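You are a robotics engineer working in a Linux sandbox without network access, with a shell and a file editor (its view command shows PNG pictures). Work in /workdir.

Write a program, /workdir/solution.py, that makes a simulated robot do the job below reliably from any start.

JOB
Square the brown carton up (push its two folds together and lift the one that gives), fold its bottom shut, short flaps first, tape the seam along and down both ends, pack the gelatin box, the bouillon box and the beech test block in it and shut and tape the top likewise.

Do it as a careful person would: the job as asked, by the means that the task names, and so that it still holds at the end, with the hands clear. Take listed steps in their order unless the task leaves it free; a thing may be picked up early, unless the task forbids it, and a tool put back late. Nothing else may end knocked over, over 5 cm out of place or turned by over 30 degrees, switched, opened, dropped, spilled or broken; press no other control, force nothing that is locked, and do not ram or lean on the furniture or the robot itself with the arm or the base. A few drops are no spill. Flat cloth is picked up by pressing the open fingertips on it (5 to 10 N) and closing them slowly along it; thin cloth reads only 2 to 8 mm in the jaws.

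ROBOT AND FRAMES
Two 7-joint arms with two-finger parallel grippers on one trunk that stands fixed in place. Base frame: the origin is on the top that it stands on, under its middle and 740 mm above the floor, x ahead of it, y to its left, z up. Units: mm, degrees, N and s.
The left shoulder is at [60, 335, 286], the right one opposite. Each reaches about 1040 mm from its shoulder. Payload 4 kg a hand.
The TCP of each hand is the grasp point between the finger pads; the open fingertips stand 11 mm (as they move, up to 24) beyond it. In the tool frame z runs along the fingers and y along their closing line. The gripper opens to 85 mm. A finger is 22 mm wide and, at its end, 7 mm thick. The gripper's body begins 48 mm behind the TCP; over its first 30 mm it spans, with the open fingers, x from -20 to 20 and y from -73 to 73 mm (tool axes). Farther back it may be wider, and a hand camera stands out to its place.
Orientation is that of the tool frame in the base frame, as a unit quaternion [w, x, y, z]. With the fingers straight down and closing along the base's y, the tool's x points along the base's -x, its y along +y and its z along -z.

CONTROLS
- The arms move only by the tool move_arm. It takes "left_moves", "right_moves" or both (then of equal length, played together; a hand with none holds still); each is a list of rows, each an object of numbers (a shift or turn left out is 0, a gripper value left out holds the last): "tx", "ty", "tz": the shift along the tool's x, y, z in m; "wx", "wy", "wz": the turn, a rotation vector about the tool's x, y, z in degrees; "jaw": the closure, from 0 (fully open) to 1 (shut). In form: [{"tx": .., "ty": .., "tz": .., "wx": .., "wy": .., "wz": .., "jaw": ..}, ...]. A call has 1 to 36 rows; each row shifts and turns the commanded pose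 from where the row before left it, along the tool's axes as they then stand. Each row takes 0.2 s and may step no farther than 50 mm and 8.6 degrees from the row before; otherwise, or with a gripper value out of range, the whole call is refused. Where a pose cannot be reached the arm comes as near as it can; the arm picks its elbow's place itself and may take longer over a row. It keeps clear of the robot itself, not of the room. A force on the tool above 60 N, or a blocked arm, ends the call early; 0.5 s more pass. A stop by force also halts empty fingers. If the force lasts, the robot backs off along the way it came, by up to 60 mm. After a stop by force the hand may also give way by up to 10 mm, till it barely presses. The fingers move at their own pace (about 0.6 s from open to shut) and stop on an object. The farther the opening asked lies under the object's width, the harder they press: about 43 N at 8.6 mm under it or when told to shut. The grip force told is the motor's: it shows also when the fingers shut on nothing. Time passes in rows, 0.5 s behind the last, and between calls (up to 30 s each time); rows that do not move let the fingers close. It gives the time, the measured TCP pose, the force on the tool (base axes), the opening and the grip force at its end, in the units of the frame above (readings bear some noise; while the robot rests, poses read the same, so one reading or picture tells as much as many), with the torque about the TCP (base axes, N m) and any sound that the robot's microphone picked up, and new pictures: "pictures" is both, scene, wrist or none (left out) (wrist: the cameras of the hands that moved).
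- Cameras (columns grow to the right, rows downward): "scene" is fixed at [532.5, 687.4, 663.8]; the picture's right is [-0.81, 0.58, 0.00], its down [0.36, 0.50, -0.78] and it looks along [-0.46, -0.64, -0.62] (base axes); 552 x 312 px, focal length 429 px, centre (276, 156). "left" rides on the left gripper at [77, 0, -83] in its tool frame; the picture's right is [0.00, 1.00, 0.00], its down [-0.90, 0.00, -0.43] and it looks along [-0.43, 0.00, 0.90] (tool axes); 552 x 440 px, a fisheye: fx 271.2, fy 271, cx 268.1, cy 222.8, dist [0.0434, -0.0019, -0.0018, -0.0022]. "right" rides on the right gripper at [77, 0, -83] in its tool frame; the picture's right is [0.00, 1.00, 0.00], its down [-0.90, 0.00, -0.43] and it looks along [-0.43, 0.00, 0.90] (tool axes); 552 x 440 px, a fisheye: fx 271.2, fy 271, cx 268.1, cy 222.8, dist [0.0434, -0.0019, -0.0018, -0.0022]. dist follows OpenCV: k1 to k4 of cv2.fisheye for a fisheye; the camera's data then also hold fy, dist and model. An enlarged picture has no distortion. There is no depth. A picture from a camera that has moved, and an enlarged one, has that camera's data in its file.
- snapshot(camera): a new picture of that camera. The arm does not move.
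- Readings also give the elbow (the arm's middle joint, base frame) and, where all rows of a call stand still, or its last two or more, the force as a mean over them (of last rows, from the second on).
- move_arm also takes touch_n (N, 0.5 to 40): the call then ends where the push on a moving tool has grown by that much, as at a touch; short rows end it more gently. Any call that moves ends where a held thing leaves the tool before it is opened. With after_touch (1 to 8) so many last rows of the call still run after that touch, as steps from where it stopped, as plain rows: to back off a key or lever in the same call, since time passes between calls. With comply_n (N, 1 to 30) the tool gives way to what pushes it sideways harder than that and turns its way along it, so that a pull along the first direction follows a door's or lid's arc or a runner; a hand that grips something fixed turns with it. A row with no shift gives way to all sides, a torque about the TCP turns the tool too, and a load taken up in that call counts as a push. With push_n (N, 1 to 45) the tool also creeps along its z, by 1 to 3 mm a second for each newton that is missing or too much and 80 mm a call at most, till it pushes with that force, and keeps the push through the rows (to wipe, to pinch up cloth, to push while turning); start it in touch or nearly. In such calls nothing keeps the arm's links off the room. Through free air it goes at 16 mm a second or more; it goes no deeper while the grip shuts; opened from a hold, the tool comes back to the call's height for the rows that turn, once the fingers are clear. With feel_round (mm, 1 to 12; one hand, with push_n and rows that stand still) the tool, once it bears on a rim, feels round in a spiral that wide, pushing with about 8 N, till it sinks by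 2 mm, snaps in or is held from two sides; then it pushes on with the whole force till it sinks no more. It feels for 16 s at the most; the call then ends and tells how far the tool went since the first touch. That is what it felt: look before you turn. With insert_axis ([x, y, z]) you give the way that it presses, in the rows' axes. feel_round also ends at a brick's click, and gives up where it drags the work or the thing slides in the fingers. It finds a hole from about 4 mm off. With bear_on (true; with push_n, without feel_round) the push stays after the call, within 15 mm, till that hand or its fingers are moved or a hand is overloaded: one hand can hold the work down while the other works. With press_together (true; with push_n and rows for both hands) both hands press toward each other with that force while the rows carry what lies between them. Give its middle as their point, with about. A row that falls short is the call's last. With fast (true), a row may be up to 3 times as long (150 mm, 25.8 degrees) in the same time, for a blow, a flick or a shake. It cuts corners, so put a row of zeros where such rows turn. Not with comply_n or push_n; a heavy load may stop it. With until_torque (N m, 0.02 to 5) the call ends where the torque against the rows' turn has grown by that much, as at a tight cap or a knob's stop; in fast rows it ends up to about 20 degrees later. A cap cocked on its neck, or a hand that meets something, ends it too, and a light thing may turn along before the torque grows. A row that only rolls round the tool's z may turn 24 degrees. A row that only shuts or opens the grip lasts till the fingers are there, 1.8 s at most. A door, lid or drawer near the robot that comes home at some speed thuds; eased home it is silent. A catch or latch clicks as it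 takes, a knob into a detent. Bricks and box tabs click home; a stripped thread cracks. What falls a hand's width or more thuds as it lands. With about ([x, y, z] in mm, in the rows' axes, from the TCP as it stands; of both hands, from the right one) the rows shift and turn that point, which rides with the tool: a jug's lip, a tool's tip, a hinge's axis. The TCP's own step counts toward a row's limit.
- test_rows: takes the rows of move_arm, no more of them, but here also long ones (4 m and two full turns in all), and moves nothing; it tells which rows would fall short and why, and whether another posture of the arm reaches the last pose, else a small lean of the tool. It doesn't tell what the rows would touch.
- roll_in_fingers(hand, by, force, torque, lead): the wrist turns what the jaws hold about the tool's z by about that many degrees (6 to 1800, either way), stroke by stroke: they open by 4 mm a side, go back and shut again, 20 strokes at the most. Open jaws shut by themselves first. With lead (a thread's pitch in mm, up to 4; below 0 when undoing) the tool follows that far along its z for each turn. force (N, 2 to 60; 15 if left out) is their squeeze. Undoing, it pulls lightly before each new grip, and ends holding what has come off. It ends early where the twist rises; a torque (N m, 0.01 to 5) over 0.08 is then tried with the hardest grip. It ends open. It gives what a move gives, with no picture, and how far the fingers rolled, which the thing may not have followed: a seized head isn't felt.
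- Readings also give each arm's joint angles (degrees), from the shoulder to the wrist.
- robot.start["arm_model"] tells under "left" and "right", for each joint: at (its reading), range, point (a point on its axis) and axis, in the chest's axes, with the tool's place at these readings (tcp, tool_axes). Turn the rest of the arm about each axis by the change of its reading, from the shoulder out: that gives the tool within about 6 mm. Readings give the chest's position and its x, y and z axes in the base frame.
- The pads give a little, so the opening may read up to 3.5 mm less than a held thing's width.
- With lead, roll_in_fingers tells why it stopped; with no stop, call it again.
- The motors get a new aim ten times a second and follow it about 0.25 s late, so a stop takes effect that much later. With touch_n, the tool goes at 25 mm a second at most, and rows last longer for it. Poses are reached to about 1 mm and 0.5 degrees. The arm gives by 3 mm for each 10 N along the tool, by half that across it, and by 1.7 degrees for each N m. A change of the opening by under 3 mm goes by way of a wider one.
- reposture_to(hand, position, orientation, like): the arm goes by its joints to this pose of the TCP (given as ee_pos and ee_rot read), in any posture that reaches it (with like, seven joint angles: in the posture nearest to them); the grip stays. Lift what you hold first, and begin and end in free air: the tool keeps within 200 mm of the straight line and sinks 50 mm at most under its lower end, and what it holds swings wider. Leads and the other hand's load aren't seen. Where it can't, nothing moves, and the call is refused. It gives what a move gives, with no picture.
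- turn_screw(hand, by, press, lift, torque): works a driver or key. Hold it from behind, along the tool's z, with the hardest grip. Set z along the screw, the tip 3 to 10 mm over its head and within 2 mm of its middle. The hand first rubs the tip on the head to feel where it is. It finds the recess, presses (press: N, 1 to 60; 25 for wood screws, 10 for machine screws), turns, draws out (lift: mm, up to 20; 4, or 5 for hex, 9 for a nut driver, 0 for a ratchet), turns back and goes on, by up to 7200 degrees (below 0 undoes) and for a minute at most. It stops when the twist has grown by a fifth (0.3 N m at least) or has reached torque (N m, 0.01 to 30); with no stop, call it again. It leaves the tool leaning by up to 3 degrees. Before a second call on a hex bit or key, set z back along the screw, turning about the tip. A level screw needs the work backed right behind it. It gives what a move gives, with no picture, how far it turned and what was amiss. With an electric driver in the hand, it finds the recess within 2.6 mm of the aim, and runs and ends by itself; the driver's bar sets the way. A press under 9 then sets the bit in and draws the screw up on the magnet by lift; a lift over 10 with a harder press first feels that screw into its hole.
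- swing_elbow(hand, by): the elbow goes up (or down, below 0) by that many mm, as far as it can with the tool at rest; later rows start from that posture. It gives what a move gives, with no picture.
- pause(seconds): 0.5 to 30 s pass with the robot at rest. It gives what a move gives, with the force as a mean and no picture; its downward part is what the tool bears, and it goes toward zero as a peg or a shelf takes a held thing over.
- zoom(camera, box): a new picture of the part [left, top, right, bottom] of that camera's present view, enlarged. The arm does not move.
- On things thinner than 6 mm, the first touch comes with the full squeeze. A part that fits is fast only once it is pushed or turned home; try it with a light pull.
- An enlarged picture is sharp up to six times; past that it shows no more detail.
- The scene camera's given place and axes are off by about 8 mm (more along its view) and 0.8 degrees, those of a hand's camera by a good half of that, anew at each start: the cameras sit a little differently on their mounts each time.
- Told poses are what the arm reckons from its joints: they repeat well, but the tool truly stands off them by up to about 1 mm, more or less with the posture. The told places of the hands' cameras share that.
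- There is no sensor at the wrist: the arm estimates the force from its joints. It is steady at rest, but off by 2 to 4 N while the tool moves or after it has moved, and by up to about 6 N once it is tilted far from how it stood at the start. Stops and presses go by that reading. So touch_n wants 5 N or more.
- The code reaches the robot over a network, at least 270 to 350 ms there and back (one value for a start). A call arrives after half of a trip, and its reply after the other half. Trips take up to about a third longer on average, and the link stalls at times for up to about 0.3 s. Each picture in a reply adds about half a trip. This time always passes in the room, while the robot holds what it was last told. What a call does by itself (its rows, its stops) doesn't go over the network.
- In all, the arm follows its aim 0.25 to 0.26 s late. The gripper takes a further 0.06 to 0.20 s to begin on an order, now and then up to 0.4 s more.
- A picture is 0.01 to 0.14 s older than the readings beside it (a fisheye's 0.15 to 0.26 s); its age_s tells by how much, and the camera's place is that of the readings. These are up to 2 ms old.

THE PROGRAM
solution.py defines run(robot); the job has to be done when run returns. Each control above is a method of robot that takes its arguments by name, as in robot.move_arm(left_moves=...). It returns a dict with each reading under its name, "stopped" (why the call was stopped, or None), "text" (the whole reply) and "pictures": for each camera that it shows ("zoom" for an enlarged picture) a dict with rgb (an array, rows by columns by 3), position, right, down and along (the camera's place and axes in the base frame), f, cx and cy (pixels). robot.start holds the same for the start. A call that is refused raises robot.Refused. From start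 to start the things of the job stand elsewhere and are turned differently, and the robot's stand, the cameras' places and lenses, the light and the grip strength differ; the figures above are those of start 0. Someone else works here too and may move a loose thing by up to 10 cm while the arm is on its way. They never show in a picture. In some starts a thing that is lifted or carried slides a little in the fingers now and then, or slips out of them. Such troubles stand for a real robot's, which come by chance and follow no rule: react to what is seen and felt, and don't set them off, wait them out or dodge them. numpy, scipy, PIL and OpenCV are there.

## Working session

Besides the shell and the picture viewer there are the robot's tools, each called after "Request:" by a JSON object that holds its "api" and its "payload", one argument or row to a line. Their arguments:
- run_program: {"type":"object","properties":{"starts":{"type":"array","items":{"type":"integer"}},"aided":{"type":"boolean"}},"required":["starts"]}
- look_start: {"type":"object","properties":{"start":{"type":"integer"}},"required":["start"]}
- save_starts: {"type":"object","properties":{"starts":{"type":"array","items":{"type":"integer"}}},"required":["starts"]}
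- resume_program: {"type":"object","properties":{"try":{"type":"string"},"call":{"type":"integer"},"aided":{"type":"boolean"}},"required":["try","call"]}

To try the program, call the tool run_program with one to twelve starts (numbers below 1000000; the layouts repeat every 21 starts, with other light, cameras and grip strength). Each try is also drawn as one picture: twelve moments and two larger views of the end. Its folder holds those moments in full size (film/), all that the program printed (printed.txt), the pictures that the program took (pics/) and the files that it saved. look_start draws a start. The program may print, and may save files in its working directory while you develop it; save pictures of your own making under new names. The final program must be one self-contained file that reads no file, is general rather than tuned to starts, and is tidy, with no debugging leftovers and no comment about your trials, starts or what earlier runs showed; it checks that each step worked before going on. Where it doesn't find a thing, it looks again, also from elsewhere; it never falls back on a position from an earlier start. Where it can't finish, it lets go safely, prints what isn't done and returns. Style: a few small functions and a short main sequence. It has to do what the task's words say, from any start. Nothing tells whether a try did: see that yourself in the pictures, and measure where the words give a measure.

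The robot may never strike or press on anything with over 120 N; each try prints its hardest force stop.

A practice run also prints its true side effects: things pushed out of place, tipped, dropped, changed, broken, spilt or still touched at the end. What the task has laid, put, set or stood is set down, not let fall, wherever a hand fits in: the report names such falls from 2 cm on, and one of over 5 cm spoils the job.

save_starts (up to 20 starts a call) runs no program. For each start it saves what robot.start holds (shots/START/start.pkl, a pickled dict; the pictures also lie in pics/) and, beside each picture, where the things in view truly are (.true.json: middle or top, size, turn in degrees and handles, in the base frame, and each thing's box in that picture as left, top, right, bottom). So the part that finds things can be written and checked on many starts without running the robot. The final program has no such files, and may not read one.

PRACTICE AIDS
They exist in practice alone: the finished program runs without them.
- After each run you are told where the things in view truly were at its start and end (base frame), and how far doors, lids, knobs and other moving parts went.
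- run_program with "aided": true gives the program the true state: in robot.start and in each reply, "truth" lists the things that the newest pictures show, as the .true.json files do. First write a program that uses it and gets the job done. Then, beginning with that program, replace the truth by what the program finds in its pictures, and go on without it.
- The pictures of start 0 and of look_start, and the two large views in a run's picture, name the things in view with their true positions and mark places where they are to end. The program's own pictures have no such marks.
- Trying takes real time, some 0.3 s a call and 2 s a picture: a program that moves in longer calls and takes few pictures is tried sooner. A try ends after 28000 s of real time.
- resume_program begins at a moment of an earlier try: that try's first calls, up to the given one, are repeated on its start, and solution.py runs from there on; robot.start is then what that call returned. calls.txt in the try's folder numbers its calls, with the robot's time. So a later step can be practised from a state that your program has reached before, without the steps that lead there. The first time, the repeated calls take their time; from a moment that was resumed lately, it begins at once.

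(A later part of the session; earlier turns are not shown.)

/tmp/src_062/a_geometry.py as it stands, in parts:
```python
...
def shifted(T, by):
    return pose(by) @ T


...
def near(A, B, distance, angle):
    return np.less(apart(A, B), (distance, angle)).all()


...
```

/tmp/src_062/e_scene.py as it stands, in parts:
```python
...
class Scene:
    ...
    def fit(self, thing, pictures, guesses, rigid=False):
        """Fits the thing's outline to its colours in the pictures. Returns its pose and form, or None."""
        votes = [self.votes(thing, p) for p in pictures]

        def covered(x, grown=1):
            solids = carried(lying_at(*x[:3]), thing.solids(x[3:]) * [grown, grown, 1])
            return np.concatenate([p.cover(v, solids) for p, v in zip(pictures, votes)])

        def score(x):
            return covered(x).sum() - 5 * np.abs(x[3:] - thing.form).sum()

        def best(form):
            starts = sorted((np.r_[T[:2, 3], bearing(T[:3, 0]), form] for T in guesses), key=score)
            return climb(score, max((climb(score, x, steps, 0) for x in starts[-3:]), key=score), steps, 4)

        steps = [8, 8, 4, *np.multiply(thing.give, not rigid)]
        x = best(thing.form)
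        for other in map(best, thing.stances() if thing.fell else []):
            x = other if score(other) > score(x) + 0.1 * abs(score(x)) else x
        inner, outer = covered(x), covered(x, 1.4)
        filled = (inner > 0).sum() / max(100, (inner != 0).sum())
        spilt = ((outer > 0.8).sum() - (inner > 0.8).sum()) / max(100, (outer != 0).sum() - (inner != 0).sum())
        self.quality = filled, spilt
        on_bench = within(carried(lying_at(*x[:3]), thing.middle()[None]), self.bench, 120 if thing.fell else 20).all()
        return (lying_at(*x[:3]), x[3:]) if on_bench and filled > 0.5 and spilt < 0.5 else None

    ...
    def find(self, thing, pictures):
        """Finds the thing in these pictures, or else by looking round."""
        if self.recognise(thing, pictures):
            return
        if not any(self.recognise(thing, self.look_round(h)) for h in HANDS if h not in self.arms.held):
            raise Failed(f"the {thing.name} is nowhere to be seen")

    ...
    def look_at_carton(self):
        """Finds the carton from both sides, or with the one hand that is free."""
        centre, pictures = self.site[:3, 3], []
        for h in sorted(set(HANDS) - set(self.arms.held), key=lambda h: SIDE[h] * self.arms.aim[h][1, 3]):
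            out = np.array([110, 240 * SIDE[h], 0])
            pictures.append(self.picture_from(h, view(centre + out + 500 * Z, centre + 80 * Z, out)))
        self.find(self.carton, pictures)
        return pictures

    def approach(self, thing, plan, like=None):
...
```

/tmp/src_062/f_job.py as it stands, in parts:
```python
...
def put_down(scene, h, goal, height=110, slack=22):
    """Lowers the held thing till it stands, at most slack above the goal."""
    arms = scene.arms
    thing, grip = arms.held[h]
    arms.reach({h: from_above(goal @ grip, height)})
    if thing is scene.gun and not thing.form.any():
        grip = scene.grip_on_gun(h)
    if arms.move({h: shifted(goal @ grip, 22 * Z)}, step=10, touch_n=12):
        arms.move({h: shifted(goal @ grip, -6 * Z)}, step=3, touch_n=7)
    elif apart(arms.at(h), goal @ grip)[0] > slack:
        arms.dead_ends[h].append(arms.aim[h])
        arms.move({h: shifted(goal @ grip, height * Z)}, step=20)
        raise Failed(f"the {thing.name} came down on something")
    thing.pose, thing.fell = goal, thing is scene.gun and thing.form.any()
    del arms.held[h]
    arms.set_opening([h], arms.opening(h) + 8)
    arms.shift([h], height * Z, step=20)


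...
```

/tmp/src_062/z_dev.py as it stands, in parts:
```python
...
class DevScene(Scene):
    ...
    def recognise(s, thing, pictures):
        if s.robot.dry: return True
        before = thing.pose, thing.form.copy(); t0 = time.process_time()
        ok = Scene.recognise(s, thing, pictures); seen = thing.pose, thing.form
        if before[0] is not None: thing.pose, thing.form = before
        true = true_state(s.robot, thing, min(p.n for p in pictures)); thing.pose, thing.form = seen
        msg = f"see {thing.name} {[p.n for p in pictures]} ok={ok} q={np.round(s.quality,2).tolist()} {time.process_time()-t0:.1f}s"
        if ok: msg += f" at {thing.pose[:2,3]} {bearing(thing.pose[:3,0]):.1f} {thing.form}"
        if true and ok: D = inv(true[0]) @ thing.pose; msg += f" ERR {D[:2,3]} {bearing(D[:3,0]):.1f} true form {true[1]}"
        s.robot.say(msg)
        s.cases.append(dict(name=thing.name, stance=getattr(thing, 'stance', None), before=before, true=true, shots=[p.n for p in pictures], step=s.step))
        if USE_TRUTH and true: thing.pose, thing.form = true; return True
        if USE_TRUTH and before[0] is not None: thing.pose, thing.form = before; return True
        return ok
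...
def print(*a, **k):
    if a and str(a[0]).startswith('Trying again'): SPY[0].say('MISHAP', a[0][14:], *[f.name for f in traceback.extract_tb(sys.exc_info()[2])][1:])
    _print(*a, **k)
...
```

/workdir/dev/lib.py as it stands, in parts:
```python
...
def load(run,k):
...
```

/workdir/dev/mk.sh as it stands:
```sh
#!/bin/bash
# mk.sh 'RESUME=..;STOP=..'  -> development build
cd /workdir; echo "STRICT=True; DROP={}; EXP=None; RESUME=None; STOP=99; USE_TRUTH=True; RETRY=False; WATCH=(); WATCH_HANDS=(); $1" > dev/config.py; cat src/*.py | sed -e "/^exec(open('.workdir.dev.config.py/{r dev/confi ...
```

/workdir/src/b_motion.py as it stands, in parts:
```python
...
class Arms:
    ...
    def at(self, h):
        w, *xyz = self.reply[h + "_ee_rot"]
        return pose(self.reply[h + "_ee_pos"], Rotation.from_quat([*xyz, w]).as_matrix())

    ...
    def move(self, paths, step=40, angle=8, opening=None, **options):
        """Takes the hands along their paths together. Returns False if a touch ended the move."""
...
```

```bash
cd /workdir; ls runs | tail -30; cat dev/holds.py; python3 dev/holds.py '062_start67'; python3 dev/holds.py '062_start70'; cat src/c_vision.py
```

```text
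061_start55
061_start57
061_start59
061_start60
061_start61
061_start65
062_start62
062_start63
062_start64
062_start66
062_start67
062_start68
062_start69
062_start70
062_start71
062_start72
062_start77
062_start86
063_start62
063_start63
063_start64
063_start66
063_start67
063_start68
063_start69
063_start70
063_start71
063_start72
063_start77
063_start86
import re,glob,sys
for f in sorted(sum((glob.glob(f'/workdir/runs/{g}/log.txt') for g in sys.argv[1:]),[])):
    st={};out=[]
    for l in open(f):
        m=re.match(r'\s*#(\d+) t=(\d+)',l)
        if 'left the fingers' in l and l[0] in 'M<' and st:
            h=list(st)[0]; s=st.pop(h); out.append(f"{s['k']} {t-s['t']}s OUT")
        if not m: continue
        t=int(m[2])
        for h,p,o,F in re.findall(r'([lr])\[([^]]*)\] F\[[^]]*\] w=([\d.-]+)/(\d+)',l):
            z=float(p.split()[2]);o=float(o);F=int(F)
            if h not in st and F>6 and 20<o<62 and z<45: st[h]=dict(t=t,z=z,k='gun' if o<30 else 'bou' if o<48 else 'gel' if o<56 else 'blk',last=z)
            elif h in st and F<2 and 'left the tool' not in l: s=st.pop(h); out.append(f"{s['k']} {t-s['t']}s {s['last']-s['z']:+.0f}")
            elif h in st: st[h]['last']=z
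    if out: print(f[14:-8],' | '.join(out))
062_start67 gel 15s -0 | bou 22s -0 | blk 22s -0 | gun 138s +21 | gel 23s -0 | gel 37s +8 | bou 25s +11 | blk 30s +4 | gun 128s +2
062_start70 gel 18s -0 | bou 26s +11 | blk 21s -0 | gun 136s +1 | gel 28s +14 | bou 25s +12 | blk 30s +4 | gun 27s OUT | gun 129s +2
# ---------------------------------------------------------------- pictures

FOCAL, WIDE, HIGH = 240, 760, 520                # the distortion-free picture
RAYS = unit(np.dstack([*np.meshgrid(np.arange(WIDE) - WIDE / 2, np.arange(HIGH) - HIGH / 2),
                       np.full((HIGH, WIDE), FOCAL)])).astype(np.float32)
PIXELS = np.arange(HIGH * WIDE).reshape(HIGH, WIDE)
CAMERA = pose([77, 0, -83], axes([-0.4305, 0, 0.9026], Y))
TINTS = {"bench": (-0.10, 0.07), "brown": (0.22, -0.35), "green": (-0.22, -0.20),   # log red/green, log blue/green
         "purple": (0.16, 0.26), "red": (0.90, -0.17), "amber": (0.50, -0.80)}
FLOOR_TINT, STEEL_TINT = (0.11, -0.19), (0.05, -0.04)


def view(eye, target, up):
    """The tool pose that has the hand's camera at eye and shows the target above the fingers."""
    along = np.subtract(target, eye)
    return pose(eye, axes(along, np.cross(along, up)) @ turn(X, -10)) @ inv(CAMERA)


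class Picture:
    """A hand camera's picture, freed of the fisheye's distortion and of its colour cast."""

    def __init__(self, shot, robot_balls):
        self.told = self.pose = pose(shot["position"], axes(shot["along"], shot["right"]))
        angle = np.arccos(RAYS[..., 2])
        scale = np.polyval([*shot["dist"][::-1], 1], angle ** 2) / np.sinc(angle / np.pi)
        source = RAYS[..., :2] * scale[..., None] * (shot["f"], shot["fy"]) + (shot["cx"], shot["cy"])
        rgb = cv2.remap(cv2.GaussianBlur(shot["rgb"].astype(np.float32), (0, 0), 0.6),
                        source.astype(np.float32), None, cv2.INTER_LINEAR)
        self.grey = rgb.mean(2).astype(np.uint8)
        self.tint = np.log((rgb[..., ::2] + 4) / (rgb[..., 1:2] + 4))
        self.clear = (rgb.max(2) > 25) & (angle < 1.0)
        for *centre, radius in carried(inv(self.pose), robot_balls).astype(np.float32):
            if norm(centre) > radius:
                self.clear &= RAYS @ np.array(centre) < np.sqrt(norm(centre) ** 2 - radius ** 2)

    def correct(self, mount, cast):
        self.pose, self.tint = self.told @ mount, self.tint - np.float32(cast)
        return self

    def unlike(self, tints):
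        return np.min([norm(self.tint - np.float32(tint), axis=2) for tint in tints], 0)

    def has(self, tint):
        return self.unlike([tint]) < self.unlike(TINTS.values())

    def votes(self, colours):
        """1 where a pixel has one of the colours, -1 where it has another, 0 where the robot hides it."""
        own = self.unlike(TINTS[name] for name in colours)
        other = self.unlike(TINTS[name] for name in TINTS if name not in colours)
        return np.clip(3 * (other - own) / (other + own), -1, 1) * self.clear

    def floor(self, bench):
        """Which pixels show the floor past the bench's edge. It is nearly as brown as card and wood."""
        eye, rays = self.pose[:3, 3], RAYS @ self.pose[:3, :3].T
        past = ~within(eye - rays * eye[2] / np.minimum(rays[..., 2:], -0.01), bench)
        return cv2.morphologyEx(np.uint8(past & self.has(FLOOR_TINT) & self.clear), cv2.MORPH_OPEN, np.ones((4, 4))) > 0

    def pixels(self, points):
        local = (points - self.pose[:3, 3]) @ self.pose[:3, :3]
        return local[..., :2] * FOCAL / np.maximum(local[..., 2:], 10) + (WIDE / 2, HIGH / 2)

    def sample(self, image, points):
        return cv2.remap(image.astype(np.float32), self.pixels(points).astype(np.float32), None, cv2.INTER_LINEAR)

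    def cover(self, image, solids):
        """The pixels of the image that these convex solids would cover."""
        pixels = self.pixels(solids)
        low = np.clip(pixels.min((0, 1)), 0, (WIDE - 1, HIGH - 1)).astype(int)
        high = np.clip(pixels.max((0, 1)) + 2, 1, (WIDE, HIGH)).astype(int)
        mask = np.zeros((high - low)[::-1], np.uint8)
        for outline in ((pixels - low) * 16).astype(np.int32):
            cv2.fillConvexPoly(mask, cv2.convexHull(outline), 1, shift=4)
        return image[low[1]:high[1], low[0]:high[0]][mask.view(bool)]


def mount_error(pictures):
    """How a camera sits off its told place: rays to the same detail from two places have to meet."""
    sift, matcher, pairs = cv2.SIFT_create(contrastThreshold=0.015), cv2.BFMatcher(), []
    details = [(p, *sift.detectAndCompute(p.grey, p.clear.astype(np.uint8))) for p in pictures]
    for (one, spots, codes), (two, other_spots, other_codes) in itertools.combinations(details, 2):
        pairs += [((one.told, two.told), (spots[a.queryIdx].pt, other_spots[a.trainIdx].pt))
                  for a, b in matcher.knnMatch(codes, other_codes, 2) if a.distance < 0.75 * b.distance]
    places, pixels = map(np.array, zip(*pairs))
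    rays = unit(np.insert(pixels - 0.25 - (WIDE / 2, HIGH / 2), 2, FOCAL, axis=2))

    def mount(x):
        return pose(3 * x[:3], Rotation.from_rotvec(0.3 * x[3:], degrees=True).as_matrix())

    def misses(x):
        T = places @ mount(x)
        way = unit(T[:, 1, :3, 3] - T[:, 0, :3, 3])
        a, b = np.cross(way, (T[..., :3, :3] @ rays[..., None])[..., 0].swapaxes(0, 1))
        return FOCAL * (np.cross(a, b) * way).sum(1) / np.hypot(norm(a, axis=1), norm(b, axis=1))

    x = np.zeros(6)
    for limit in (3, 1, 0.5):
        x = least_squares(lambda x: np.r_[limit * np.arctan(misses(x) / limit), 0.4 * x], x).x
    return mount(x)


def climb(score, x, steps, halvings):
    """Pattern search for the highest score. Returns its place."""
    x, best = np.array(x, float), score(np.array(x, float))
    single = np.diag(steps)[np.nonzero(steps)]
    pairs = [a + sign * b for a, b in itertools.combinations(single[:4], 2) for sign in (1, -1)]
    moves = np.vstack([single, *pairs])
    for scale in 0.5 ** np.arange(halvings + 1):
        before = None
        while best != before:
            before = best
            for move in np.vstack([moves, -moves]) * scale:
                while (value := score(x + move)) > best:
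                    best, x = value, x + move
    return x
```

```bash
cd /workdir; awk '/STEP 10/,/STEP 11/' runs/062_start67/log.txt | grep -v hop | tail -22 | cut -c1-220; echo; awk '/STEP 2 /,/STEP 3 /' runs/062_start70/log.txt | grep -v hop | cut -c1-220; awk '/STEP 13 /,/STEP 14 /' runs/062_start70/log.txt | grep -v hop | cut -c1-220; python3 dev/holds.py '062_start*' '061_start*'
```

```text
  #270 t=817 l[396.6 -81.5 373.6] F[0 1 3] w=21.8/24 heard: rip, rip
  #271 t=821 l[465.  -78.3 340.3] F[0 1 5] w=21.8/25 heard: rip
  #272 t=826 l[509.3 -75.9 320.9] F[ 2  2 -2] w=21.8/24 heard: rip
  #273 t=827 l[501.3 -75.5 324.5] F[ 8  0 -1] w=21.8/25 heard: rip
  #274 t=828 l[496.7 -76.1 324. ] F[ 7  2 -2] w=21.8/25
  #275 t=829 l[494.3 -76.  325.2] F[ 8  1 -1] w=22.6/24
  #276 t=832 l[492.  -75.9 288.5] F[8 2 1] w=22.6/25 heard: rip
  #277 t=833 l[470.  -76.5 303.2] F[ 9  1 -4] w=23.0/24 heard: snap
  #278 t=838 l[447.3 -79.  453.1] F[ 2  1 -3] w=22.2/25
  #279 t=840 r[ 258.9 -155.7  265.2] F[ 0  1 -1] w=17.2/0
  #281 t=845 r[ 350.3 -420.   379.6] F[ 2 -1  0] w=84.6/0
GRIP roller moved [-0.5 -1.1  2.4] tip -0.1 true centre 
  #293 t=873 l[-260.8  484.3   52.8] F[0 0 2] w=21.8/24
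  #294 t=874 l[-260.   484.3   52.8] F[1 1 0] w=21.8/25 stopped in row 3 (left hand): the force on the tool changed by as much as was asked; the commanded pose now lies on the row's line, as far along as the tool got
  #295 t=876 l[-259.9  485.    52.3] F[0 1 3] w=29.6/0
  #296 t=878 l[-260.   485.   162.3] F[1 2 1] w=29.6/0
see tape gun [297] ok=True q=[0.97, -0.02] 0.2s at [-246.   505.2] -122.8 [0. 0.]
  #300 t=890 l[349.8 420.4 380.1] F[ 0  1 -1] w=85.0/0 r[ 350.3 -419.9  379.6] F[ 2 -1  1] w=84.6/0
see carton [303, 307] ok=True q=[0.95, 0.0] 0.3s at [236.  -93.5] 4.0 [88.2 90.  90. ]
TAPED -1 303 True
TAPED 1 307 True
STEP 11 turn the carton over: call 307 clock 913 real 1379

STEP 2 move the bouillon box out of the way: call 39 clock 132 real 243
  #42 t=144 l[350.4 420.1 379.9] F[2 2 0] w=85.1/0 r[ 349.9 -420.4  379.7] F[ 1 -1  0] w=85.1/0
see bouillon box [47] ok=True q=[0.87, 0.0] 0.2s at [187.5  42.5] -67.5 [75. 46. 32.]
  #48 t=174 r[188.3  42.2 142.1] F[ 1 -1  0] w=77.9/0
  #49 t=179 r[187.1  42.8  52.7] F[ 1 -1  1] w=77.9/0
  #50 t=182 r[187.4  42.8  31.9] F[ 1 -1  0] w=77.9/0
  #51 t=184 r[187.4  42.8  31.8] F[ 1 -1  0] w=50.2/0
  #52 t=186 r[187.5  42.8  31.9] F[ 2 -2  0] w=46.4/1
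  #53 t=187 r[187.4  42.8  32. ] F[ 2 -2  0] w=44.8/4
  #54 t=189 r[187.5  42.8  32.2] F[ 2 -2  0] w=43.7/11
  #55 t=191 r[187.6  42.2 141.8] F[ 1  0 -1] w=43.7/11
  #63 t=211 r[-176.1   80.    53.3] F[ 1 -1 -1] w=43.7/10
  #64 t=213 r[-175.6   80.3   43.5] F[ 1 -2  1] w=43.7/11 stopped in row 6 (right hand): the force on the tool changed by as much as was asked; the commanded pose now lies on the row's line, as far along as the tool go
  #65 t=215 r[-175.7   80.4   43.4] F[ 1 -1  0] w=52.4/0
  #66 t=217 r[-176.4   79.9  154.1] F[ 1 -2  0] w=52.4/0
see bouillon box [67] ok=True q=[0.78, 0.0] 0.1s at [-175.5   82. ] 136.0 [75. 46. 32.]
STEP 3 move the beech test block out of the way: call 67 clock 217 real 371
STEP 13 pack the gelatin box: call 352 clock 1044 real 1554
  #355 t=1056 l[349.9 420.  379.9] F[1 1 1] w=85.1/0 r[ 350.2 -420.6  379.6] F[ 0 -2  0] w=84.7/0
see gelatin box [359] ok=True q=[0.9, 0.0] 0.1s at [   0. -145.] 135.2 [85. 54. 30.]
  #360 t=1077 l[  -0.5 -144.4   56.9] F[0 0 0] w=85.1/0
  #361 t=1080 l[  -0.9 -144.8   35.9] F[ 0  0 -1] w=85.1/0
  #362 t=1082 l[  -0.7 -144.3   35.7] F[ 1  0 -1] w=58.1/0
  #363 t=1084 l[  -0.7 -144.3   35.7] F[ 1  0 -1] w=55.1/0
  #364 t=1086 l[  -0.7 -144.3   35.9] F[0 0 0] w=52.8/4
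  #365 t=1087 l[  -0.8 -144.3   36.1] F[0 0 0] w=51.7/8
  #366 t=1089 l[   0.3 -144.5  146.2] F[ 1 -1 -2] w=51.7/9
see carton [371] ok=True q=[0.96, 0.01] 0.3s at [228.5 -80.5] -6.5 [103.    0.  -42.5]
  #373 t=1112 l[ 195.  -111.4   65.4] F[ 2  0 -1] w=51.7/9
  #374 t=1114 l[ 195.9 -112.3   49.7] F[ 2  0 -1] w=51.7/8 stopped in row 8 (left hand): the force on the tool changed by as much as was asked; the commanded pose now lies on the row's line, as far along as the tool got
  #375 t=1115 l[ 195.9 -112.3   49.8] F[ 2  0 -2] w=60.0/0
  #376 t=1118 l[ 195.9 -111.8  250.9] F[ 2  1 -1] w=60.0/0
PACKED gelatin box 377 True
STEP 14 pack the bouillon box: call 377 clock 1118 real 1637
061_start20 gel 19s -0 | bou 23s -0 | blk 18s -0 | gun 136s -0 | gel 20s +7 | bou 26s +7 | blk 31s +4 | gun 130s -1
061_start21 gel 14s -0 | bou 18s -0 | blk 22s -1 | gun 126s -1 | gel 27s +7 | bou 20s +7 | blk 22s +7 | gun 114s -1
061_start41 gel 14s -0 | bou 15s OUT | blk 21s -0 | gun 139s -0 | gel 30s +7 | bou 26s +7 | blk 4s +0 | blk 58s +2 | blk 59s +0 | blk 58s +0
061_start52 gel 13s +0 | bou 20s +0 | blk 15s +0 | gun 133s -0 | gel 41s +7 | bou 25s +7 | blk 30s +4 | gun 133s -0
061_start53 bou 19s +0 | blk 23s +0 | gun 117s +1 | gel 28s +1 | gel 26s +8 | bou 26s +7 | blk 31s +4 | gun 120s +1
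061_start54 gel 23s -0 | bou 18s +0 | blk 25s +1 | gun 145s -0 | gel 31s +0 | gel 24s +7 | bou 26s +7 | blk 30s +5 | gun 139s -0
061_start55 gel 25s -0 | bou 20s +2 | blk 15s +0 | gun 26s OUT
061_start57 gel 23s +0 | bou 25s +0 | blk 17s +0 | gun 115s -1 | gel 24s +7 | bou 33s +7 | blk 24s +4 | gun 112s -0
061_start59 gel 15s -0 | bou 23s +0 | blk 25s +0 | gun 135s +0
061_start60 gel 23s -0 | bou 25s +0 | blk 19s +0 | gun 136s -0 | gel 26s -0 | gel 22s +6 | bou 26s +7 | blk 29s +3 | gun 137s -1
061_start65 gel 25s +0 | bou 23s +0 | blk 14s -0 | gun 3s +0 | gun 4s +0 | gun 4s +0 | gun 4s +0
062_start62 gel 12s +0 | bou 23s -0 | blk 21s -0 | gun 134s +1 | gel 23s +0 | gel 34s +7 | bou 25s +7 | blk 15s +0 | blk 30s +7 | gun 124s +3
062_start63 gel 14s +0 | bou 17s +0 | blk 25s +0 | gun 115s +1 | gel 20s -0 | gel 28s +7 | bou 22s +7 | blk 24s +10 | gun 115s -0
062_start64 bou 25s -0 | blk 34s +0 | gun 119s -1 | gel 29s +7 | bou 28s +7 | blk 31s +4 | gun 114s -1
062_start66 gel 27s -0 | bou 31s -0 | blk 19s +0 | gun 139s -0 | gel 21s +7 | bou 31s +0 | bou 27s +8 | blk 30s +4 | gun 129s -1
062_start67 gel 15s -0 | bou 22s -0 | blk 22s -0 | gun 138s +21 | gel 23s -0 | gel 37s +8 | bou 25s +11 | blk 30s +4 | gun 128s +2
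062_start68 gel 17s -0 | bou 21s +0 | blk 22s -0 | gun 135s -0 | gel 23s -0 | gel 35s +7 | bou 25s +7 | blk 29s +4 | gun 127s -1
062_start69 gel 22s -0 | bou 22s -0 | blk 22s -0 | gun 119s +0 | gel 24s +7
062_start70 gel 18s -0 | bou 26s +11 | blk 21s -0 | gun 136s +1 | gel 28s +14 | bou 25s +12 | blk 30s +4 | gun 27s OUT | gun 129s +2
062_start71 gel 13s +0 | bou 29s +0 | blk 23s +0 | gun 138s +0 | gel 43s +8 | bou 26s +7 | blk 31s +4 | gun 137s -0
062_start72 gel 18s +0 | bou 25s -0 | blk 22s +0 | gun 117s -0 | gel 25s +8 | bou 27s +7 | blk 29s +7 | gun 113s -0
062_start77 gel 16s +0 | bou 23s +0 | gun 132s -0 | gel 27s +7 | bou 23s +7 | blk 25s +0 | blk 30s +7 | gun 130s -0
062_start86 gel 25s +3 | bou 22s +0 | blk 14s -0 | gun 153s +4 | gel 27s +7 | bou 25s +7 | blk 27s +7 | gun 168s +1
```

```bash
cd /workdir; awk '/STEP 10/,/STEP 11/' runs/062_start67/log.txt | grep -v "hop" | head -30 | cut -c1-200;  awk '/STEP 10/,/STEP 11/' runs/062_start67/log.txt | grep -E "#29[0-9]|#28[0-9]" | cut -c1-200; cat runs/062_start67/printed.txt | head; ls runs/062_start67
```

```text
STEP 10 tape the bottom: call 223 clock 684 real 974
  #226 t=698 l[350.1 419.7 380. ] F[ 2 -2  1] w=85.0/0 r[ 350.1 -419.9  379.9] F[1 0 0] w=85.0/0
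see tape gun [234] ok=True q=[0.96, -0.02] 0.2s at [-250.   504.7] -124.8 [0. 0.]
  #235 t=731 l[-260.3  484.1  141.2] F[0 0 2] w=54.2/0
  #236 t=737 l[-263.8  484.7   31.2] F[-1  1  1] w=54.2/0
  #237 t=738 l[-263.7  484.7   31.3] F[-1  1  2] w=21.8/24
  #239 t=741 l[-263.4  485.1  142.1] F[ 1  1 -3] w=21.8/25
see carton [241] ok=True q=[0.97, -0.04] 0.2s at [238.  -90.5] 0.5 [89.8 90.  45. ]
  #242 t=750 r[298.9 -86.4 207.1] F[0 0 8] w=87.0/2
  #243 t=753 r[299.9 -85.8 206.7] F[2 1 6] w=36.3/3
  #244 t=756 r[304.4 -90.3 203.3] F[ 1  2 10] w=35.5/1
GRIP roller moved [ 0.   1.6 -6.4] tip 1.8 true centre 
  #256 t=786 l[115.1 -97.6 338.1] F[ 1  1 -3] w=21.8/25
  #257 t=788 l[140.3 -96.5 338.1] F[-4  0 -1] w=21.8/25
  #258 t=790 l[143.9 -95.4 376.4] F[-5  2 -3] w=21.8/24 heard: rip
  #259 t=793 l[152.8 -95.5 396.7] F[ 2  0 -5] w=21.8/25 heard: rip
  #260 t=794 l[164.2 -94.8 395.9] F[1 1 3] w=21.8/25
  #261 t=795 l[164.2 -94.8 395.9] F[1 2 6] w=21.8/25
  #262 t=798 l[208.1 -93.  395.8] F[2 2 8] w=21.8/24 heard: rip, rip
  #263 t=801 l[257.8 -90.1 395.8] F[0 1 6] w=21.8/25 heard: rip
  #264 t=802 r[303.2 -90.4 207.7] F[0 0 0] w=39.4/0 stopped in row 3 (right hand): the held thing left the tool
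  #265 t=804 r[305.  -89.7 238.4] F[1 1 0] w=35.9/0
  #266 t=807 r[ 258.6 -151.6  216.2] F[ 1  0 -2] w=17.2/0
  #267 t=809 r[ 259.5 -151.1  204.4] F[ 1  0 11] w=17.2/0
GRIP roller moved [ 1.  -0.5  1.8] tip -0.6 true centre 
  #269 t=812 l[308.  -86.7 394.1] F[ 2  0 -3] w=21.8/24
  #270 t=817 l[396.6 -81.5 373.6] F[0 1 3] w=21.8/24 heard: rip, rip
  #271 t=821 l[465.  -78.3 340.3] F[0 1 5] w=21.8/25 heard: rip
  #272 t=826 l[509.3 -75.9 320.9] F[ 2  2 -2] w=21.8/24 heard: rip
  #273 t=827 l[501.3 -75.5 324.5] F[ 8  0 -1] w=21.8/25 heard: rip
  #280 t=843 hop r[ 350 -420  380] q=[-121  -19  -76   93  -18   92    0] off=2 
  #281 t=845 r[ 350.3 -420.   379.6] F[ 2 -1  0] w=84.6/0
  #282 t=848 hop l[411 -53 429] q=[   5   38  -33   60  -35   95 -131] off=0 
  #283 t=850 hop l[376 -26 406] q=[   4   35  -35   66  -29   96 -119] off=0 
  #284 t=852 hop l[341   2 382] q=[   3   31  -36   73  -24   95 -108] off=0 
  #285 t=854 hop l[239  10 371] q=[ 11   6 -42  92  -9  79 -89] off=1 
  #286 t=857 hop l[176  40 332] q=[  8 -21 -58 113   1  60 -71] off=1 
  #287 t=859 hop l[ 86 108 239] q=[ 14 -44 -68 130 -11  55 -66] off=1 
  #288 t=861 hop l[-25 189 132] q=[ 32 -67 -81 135 -34  64 -65] off=0 
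  #289 t=863 hop l[-106  265   92] q=[ 57 -83 -81 130 -44  78 -62] off=0 
  #290 t=865 hop l[-146  359   70] q=[ 89 -92 -82 126 -49  79 -61] off=1 
  #291 t=868 hop l[-260  486  141] q=[103 -86 -77 114 -48  68 -48] off=1 
  #293 t=873 l[-260.8  484.3   52.8] F[0 0 2] w=21.8/24
  #294 t=874 l[-260.   484.3   52.8] F[1 1 0] w=21.8/25 stopped in row 3 (left hand): the force on the tool changed by as much as was asked; the commanded pose now lies on the row's line, as far along
  #295 t=876 l[-259.9  485.    52.3] F[0 1 3] w=29.6/0
  #296 t=878 l[-260.   485.   162.3] F[1 2 1] w=29.6/0
  #298 t=884 hop l[-23 191 530] q=[ 88 -52  -2 105 -15  80 -48] off=2 
  #299 t=888 hop l[350 421 380] q=[ 75 -18  72  96  17  90 -49] off=4 
reached 18 call 561 clock 1648 real 2345
calls.txt
cases.pkl
film
film.png
log.txt
pics
printed.txt
shot004.pkl
shot006.pkl
shot008.pkl
shot010.pkl
shot013.pkl
shot015.pkl
shot017.pkl
shot019.pkl
shot023.pkl
shot037.pkl
shot042.pkl
shot061.pkl
shot066.pkl
shot082.pkl
shot088.pkl
shot096.pkl
shot098.pkl
shot103.pkl
shot110.pkl
shot112.pkl
shot116.pkl
shot123.pkl
shot125.pkl
shot129.pkl
shot130.pkl
shot138.pkl
shot140.pkl
shot144.pkl
shot145.pkl
shot155.pkl
shot157.pkl
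shot170.pkl
shot171.pkl
shot181.pkl
shot185.pkl
shot191.pkl
shot198.pkl
shot200.pkl
shot204.pkl
shot205.pkl
shot215.pkl
shot216.pkl
shot221.pkl
shot223.pkl
shot234.pkl
shot238.pkl
shot241.pkl
shot245.pkl
shot255.pkl
shot268.pkl
shot292.pkl
shot297.pkl
shot303.pkl
shot307.pkl
shot318.pkl
shot319.pkl
shot327.pkl
shot334.pkl
shot342.pkl
shot343.pkl
shot348.pkl
shot350.pkl
shot361.pkl
shot378.pkl
shot388.pkl
shot401.pkl
shot407.pkl
shot414.pkl
shot427.pkl
shot433.pkl
shot437.pkl
shot450.pkl
shot456.pkl
shot463.pkl
shot464.pkl
shot473.pkl
shot474.pkl
shot479.pkl
shot481.pkl
shot488.pkl
shot492.pkl
shot495.pkl
shot499.pkl
shot508.pkl
shot522.pkl
shot542.pkl
shot547.pkl
shot554.pkl
shot557.pkl
solution.py
state00.pkl
state01.pkl
state02.pkl
state03.pkl
state04.pkl
state05.pkl
state06.pkl
state07.pkl
state08.pkl
state09.pkl
state10.pkl
state11.pkl
state12.pkl
state13.pkl
state14.pkl
state15.pkl
state16.pkl
state17.pkl
state18.pkl
taped303.pkl
taped307.pkl
taped554.pkl
taped557.pkl
```

```bash
cd /workdir; cat > /tmp/v.py <<'E'
import pickle,sys,numpy as np
from PIL import Image
run=sys.argv[1]
ims=[pickle.load(open(f'/workdir/runs/{run}/shot{int(n):03d}.pkl','rb'))[1]['rgb'] for n in sys.argv[2:]]
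Image.fromarray(np.hstack(ims)).save('/tmp/v.png')
E
python3 /tmp/v.py 062_start67 234 292 297; sed -n 292,297p runs/062_start67/calls.txt | cut -c1-300; awk '/STEP 17/,0' runs/062_start67/log.txt | grep -v hop | tail -12 | cut -c1-200; for r in 062_start66 062_start68; do awk '/STEP 17/,0' runs/$r/log.txt | grep -v hop | tail -12 | head -6| cut -c1-200; done
```

```text
292 868.2 s snapshot
293 872.9 s move_arm
294 874.3 s move_arm
295 876.5 s move_arm
296 878.5 s move_arm
297 878.9 s snapshot
GRIP roller moved [  0.3   1.  -18.8] tip 4.0 true centre 
  #543 t=1595 l[-259.8  487.7   55.8] F[ 0  2 -3] w=21.8/25
  #544 t=1598 l[-260.   488.2   33.5] F[1 2 0] w=21.8/24 stopped in row 10 (left hand): the force on the tool changed by as much as was asked; the commanded pose now lies on the row's line, as far alo
  #545 t=1600 l[-260.1  488.2   33.6] F[0 2 2] w=30.0/0
  #546 t=1602 l[-259.6  487.4  143.4] F[1 0 1] w=30.0/0
see tape gun [547] ok=True q=[0.97, -0.02] 0.2s at [-247.5  507.2] -123.2 [0. 0.]
  #551 t=1614 l[350.1 419.8 379.7] F[-1  0 -1] w=85.0/0 r[ 350.1 -419.7  380.2] F[ 1 -1  0] w=85.0/0
see carton [554, 557] ok=True q=[0.95, 0.0] 0.3s at [228. -84.] 2.0 [94.2 90.  89.5]
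TAPED -1 554 True
TAPED 1 557 True
  #558 t=1641 l[387.9 -79.8 374.4] F[ 1  0 -1] w=85.0/0
  #559 t=1643 r[ 349.7 -419.7  450.2] F[ 1 -1 -1] w=85.0/0
GRIP roller moved [ 0.7 -0.5 -0.9] tip 0.0 true centre 
  #521 t=1594 l[-260.7  491.7   52.6] F[ 0 -2 -1] w=22.1/28
  #522 t=1597 l[-260.4  492.2   30.3] F[ 0  0 -1] w=22.1/28 stopped in row 10 (left hand): the force on the tool changed by as much as was asked; the commanded pose now lies on the row's line, as far 
  #523 t=1598 l[-260.4  492.2   30.3] F[ 1 -1  1] w=30.9/0
  #524 t=1601 l[-260.4  492.   140.1] F[0 0 1] w=30.9/0
see tape gun [525] ok=True q=[0.97, -0.03] 0.2s at [-245.7  507. ] -125.0 [0. 0.]
GRIP roller moved [ 1.6  0.  -0.4] tip -0.0 true centre 
  #526 t=1550 l[-259.7  488.5   53. ] F[ 2 -1 -2] w=22.0/31
  #527 t=1553 l[-260.   488.1   31.1] F[ 2  0 -2] w=22.0/30 stopped in row 10 (left hand): the force on the tool changed by as much as was asked; the commanded pose now lies on the row's line, as far 
  #528 t=1555 l[-260.   488.1   31.2] F[2 0 0] w=29.6/0
  #529 t=1557 l[-259.9  487.6  141.8] F[1 0 0] w=29.6/0
see tape gun [530] ok=True q=[0.97, -0.02] 0.1s at [-246.5  506.7] -124.5 [0. 0.]
```

View /tmp/v.png

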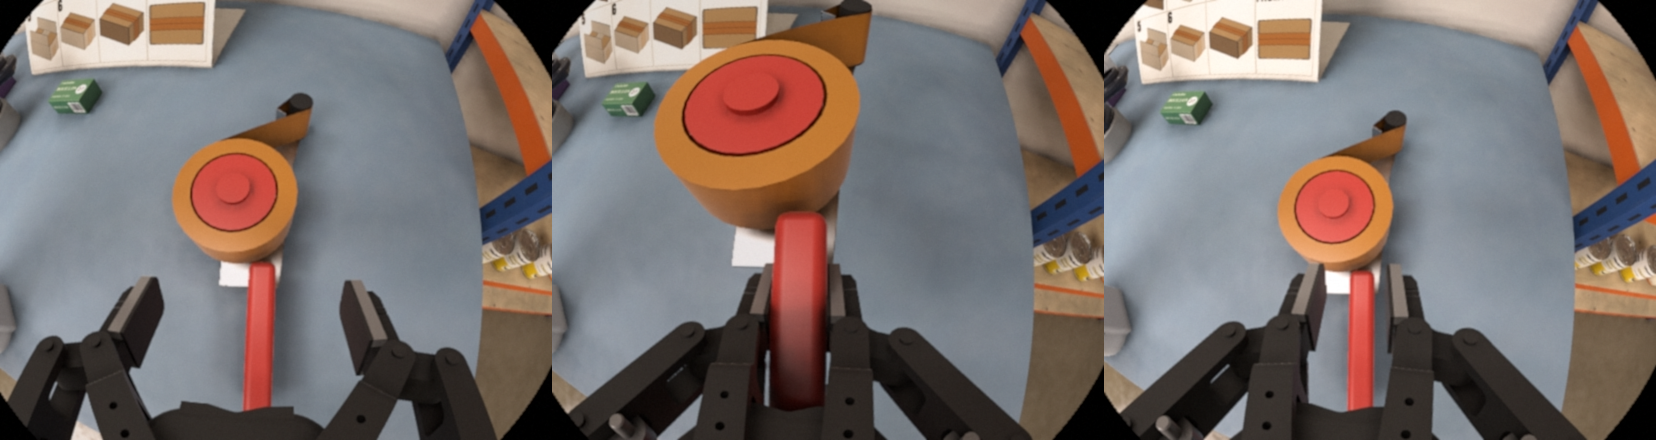

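```bash
cd /workdir; cp -r src /tmp/src_063; python3 - <<'E'
import sys; sys.path.insert(0,'dev')
def rep(f,a,b):
    s=open(f).read(); assert s.count(a)==1,(f,a,s.count(a)); open(f,'w').write(s.replace(a,b))
rep('src/f_job.py','''        arms.move({h: shifted(goal @ grip, -6 * Z)}, step=3, touch_n=7)
''','''        for force in (7, 11):                                   # a light touch high up may be only the estimate's noise
            if not near(arms.at(h), goal @ grip, 8, 8):
                arms.move({h: shifted(goal @ grip, -6 * Z)}, step=3, touch_n=force)
''')
rep('src/e_scene.py','''        self.quality = filled, spilt
''','')
rep('src/z_dev.py',''' q={np.round(s.quality,2).tolist()}''','')
E
grep -n "look_at_carton()" src/*.py | grep -v "^\S*\s*scene.look_at_carton()$" ; grep -rn quality dev/*.py dev/*.sh | cut -c1-100 | head; cat src/[a-y]*.py > /tmp/final.py; python3 -m pyflakes /tmp/final.py 2>&1 | head; python3 - <<'E'
import ast,re,collections
s=open('/tmp/final.py').read(); t=ast.parse(s)
names=set()
for n in ast.walk(t):
    if isinstance(n,(ast.FunctionDef,ast.ClassDef)): names.add(n.name)
    if isinstance(n,ast.Name) and isinstance(n.ctx,ast.Store): names.add(n.id)
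    if isinstance(n,ast.Attribute) and isinstance(n.ctx,ast.Store): names.add(n.attr)
    if isinstance(n,ast.arg): names.add(n.arg)
    if isinstance(n,ast.alias): names.add(n.asname or n.name)
loads=collections.Counter()
for n in ast.walk(t):
    if isinstance(n,ast.Name) and isinstance(n.ctx,ast.Load): loads[n.id]+=1
    if isinstance(n,ast.Attribute) and isinstance(n.ctx,ast.Load): loads[n.attr]+=1
print([n for n in names if not loads[n]])
for f in ast.walk(t):
    if isinstance(f,ast.FunctionDef):
        st={n.id for n in ast.walk(f) if isinstance(n,ast.Name) and isinstance(n.ctx,ast.Store)}|{a.arg for a in f.args.args}
        ld={n.id for n in ast.walk(f) if isinstance(n,ast.Name) and isinstance(n.ctx,ast.Load)}
        u=st-ld-{'_','self'}
        if u: print(f.name,u)
print(max(map(len,s.splitlines())), sum(len(l)>130 for l in s.splitlines()))
E
cat dev/mm.sh
```

```text
src/e_scene.py:245:                self.look_at_carton()
dev/cases.py:29:        sc,thing,ps=load(d,c);ok=Scene.recognise(sc,thing,ps,*c.get('args',()));msg=
python3.13: No module named pyflakes
['run', '_']
subdivided {'fine'}
142 9
#!/bin/bash
# mm.sh : reads lines "RUN FROM TO [python]" and runs marg.py on each
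cd /workdir; export OMP_NUM_THREADS=1
xargs -d '\n' -P2 -I{} bash -c 'set -f; o=$(timeout 500 python3 dev/marg.py $0 2>&1 | grep -v -e WHY -e prefix -e "trunk other" | tr "\n" " "); echo "$o"' {} | sed -E 's/ +/ /g; s/reached 18 call [0-9]+ clock//; s/sc.site=lying_at//; s/real [0-9]+//'
```

```bash
cd /workdir; python3 - <<'E'
def rep(f,a,b):
    s=open(f).read(); assert s.count(a)==1,(f,a,s.count(a)); open(f,'w').write(s.replace(a,b))
rep('src/e_scene.py','''        self.find(self.carton, pictures)
        return pictures
''','''        self.find(self.carton, pictures)
''')
E
dev/mk.sh ''; printf '062_start67 1 18\n062_start77 1 18\n' | dev/mm.sh | cut -c1-400; cat src/[a-y]*.py > solution.py; python3 -m py_compile solution.py; awk 'length>128' solution.py | cut -c1-160; grep -n "open(\|pickle\|truth\|print(" solution.py
```

```text
start77  1053  5push.r:r2F4@11 6squa.l:j4r22 10pick.r:r-11F0@11 [10tap r45 z440 39s] 11roll.r:r-5tap@11 14pick.l:r5T@19 [15bee r0 z285 13s] 16bend.r:r4F4@23 17pick.r:j4r61 [17tap r45 z373 31s] 
start67  1152  [10tap l45 z439 35s] 14pick.r:r-1T@9 [14bou r0 z276 11s] [17tap l45 z384 32s] near6hr-bee:5 near11cr-bee:-1 
        """Closes on a thing without crushing it: near, touching, then firm. Shorter steps would make the fingers open and snap."""
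        return self.swing(h, A, B) if behind[0] == behind[1] else subdivided([[A, *gate[::1 if behind[0] else -1], B]], 60, 15)[0]
        order = sorted(paths, key=lambda h: -ball_gap(self.chain[h].balls(goals[h][None], self.body(h))[0], self.balls(OTHER[h])))
    tints = picture.sample(picture.tint, GRID)[(norm(GRID - 100 * X, axis=2) < 280) & (picture.sample(picture.clear, GRID) == 1)]
    return arms.gap_to_things(carried(T @ grip, hand_balls(thing.width + 12)), thing) > gap and arms.can(h, from_above(T @ grip), room)
    spots = spots[within(spots, scene.bench, -80 if thing is scene.gun else -36) & ~np.any([within(spots, box, 25) for box in zone], 0)]
    for room, by, lean, h, angle in itertools.product((16, -2), shifts, (0, 20, 35, 50), nearer_first(thing.pose), range(0, 360, 30)):
        return room - norm(thing.top() + by - scene.site[:3, 3]) / 3 + 500 * within(thing.top()[None] + by, scene.bench, -50).all()
        in_reach = (T for T in free_places(scene, item, 950) if any(item_grips(scene.arms, item, T, (0, 20), 20, 40, scene.site)))
                                            lifter: from_above(high(carton.form[0] - 6, -15), 90) + [high(55), high(88), high(135)]})
        self.arms.move({self.h: [shifted(self.arms.aim[self.h], by) for by in (30 * out, 30 * out + 75 * Z, 150 * Z - 20 * out)]}, step=12)
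    options = [on_handle(lean, x, out) for out, leans in ((X, (25, 0, 45, -20, 60)), (-X, (0, -30, 20))) for x in (18, -15) for lean in leans]
    grips = grips_in_reach(scene, gun, lambda: ((h, grip) for h in hands for grip in options if can_take(arms, h, gun, gun.pose, grip)))
        return (grip for grip in options if can_take(arms, h, gun, gun.pose, grip) and arms.can(h, Taping(scene, grip).outline()))
    postures = arms.best_postures({h: taping.outline(), holder: [holding(carton, *hold) for hold in 4 * [ahead] + 5 * [beside]]})
1351:def push_open(scene):
1901:            print(f"Trying again: {mishap}.")
1912:        print(f"Gave up: {mishap}. Not done: {'; '.join(name for name, _ in to_do)}.")
```

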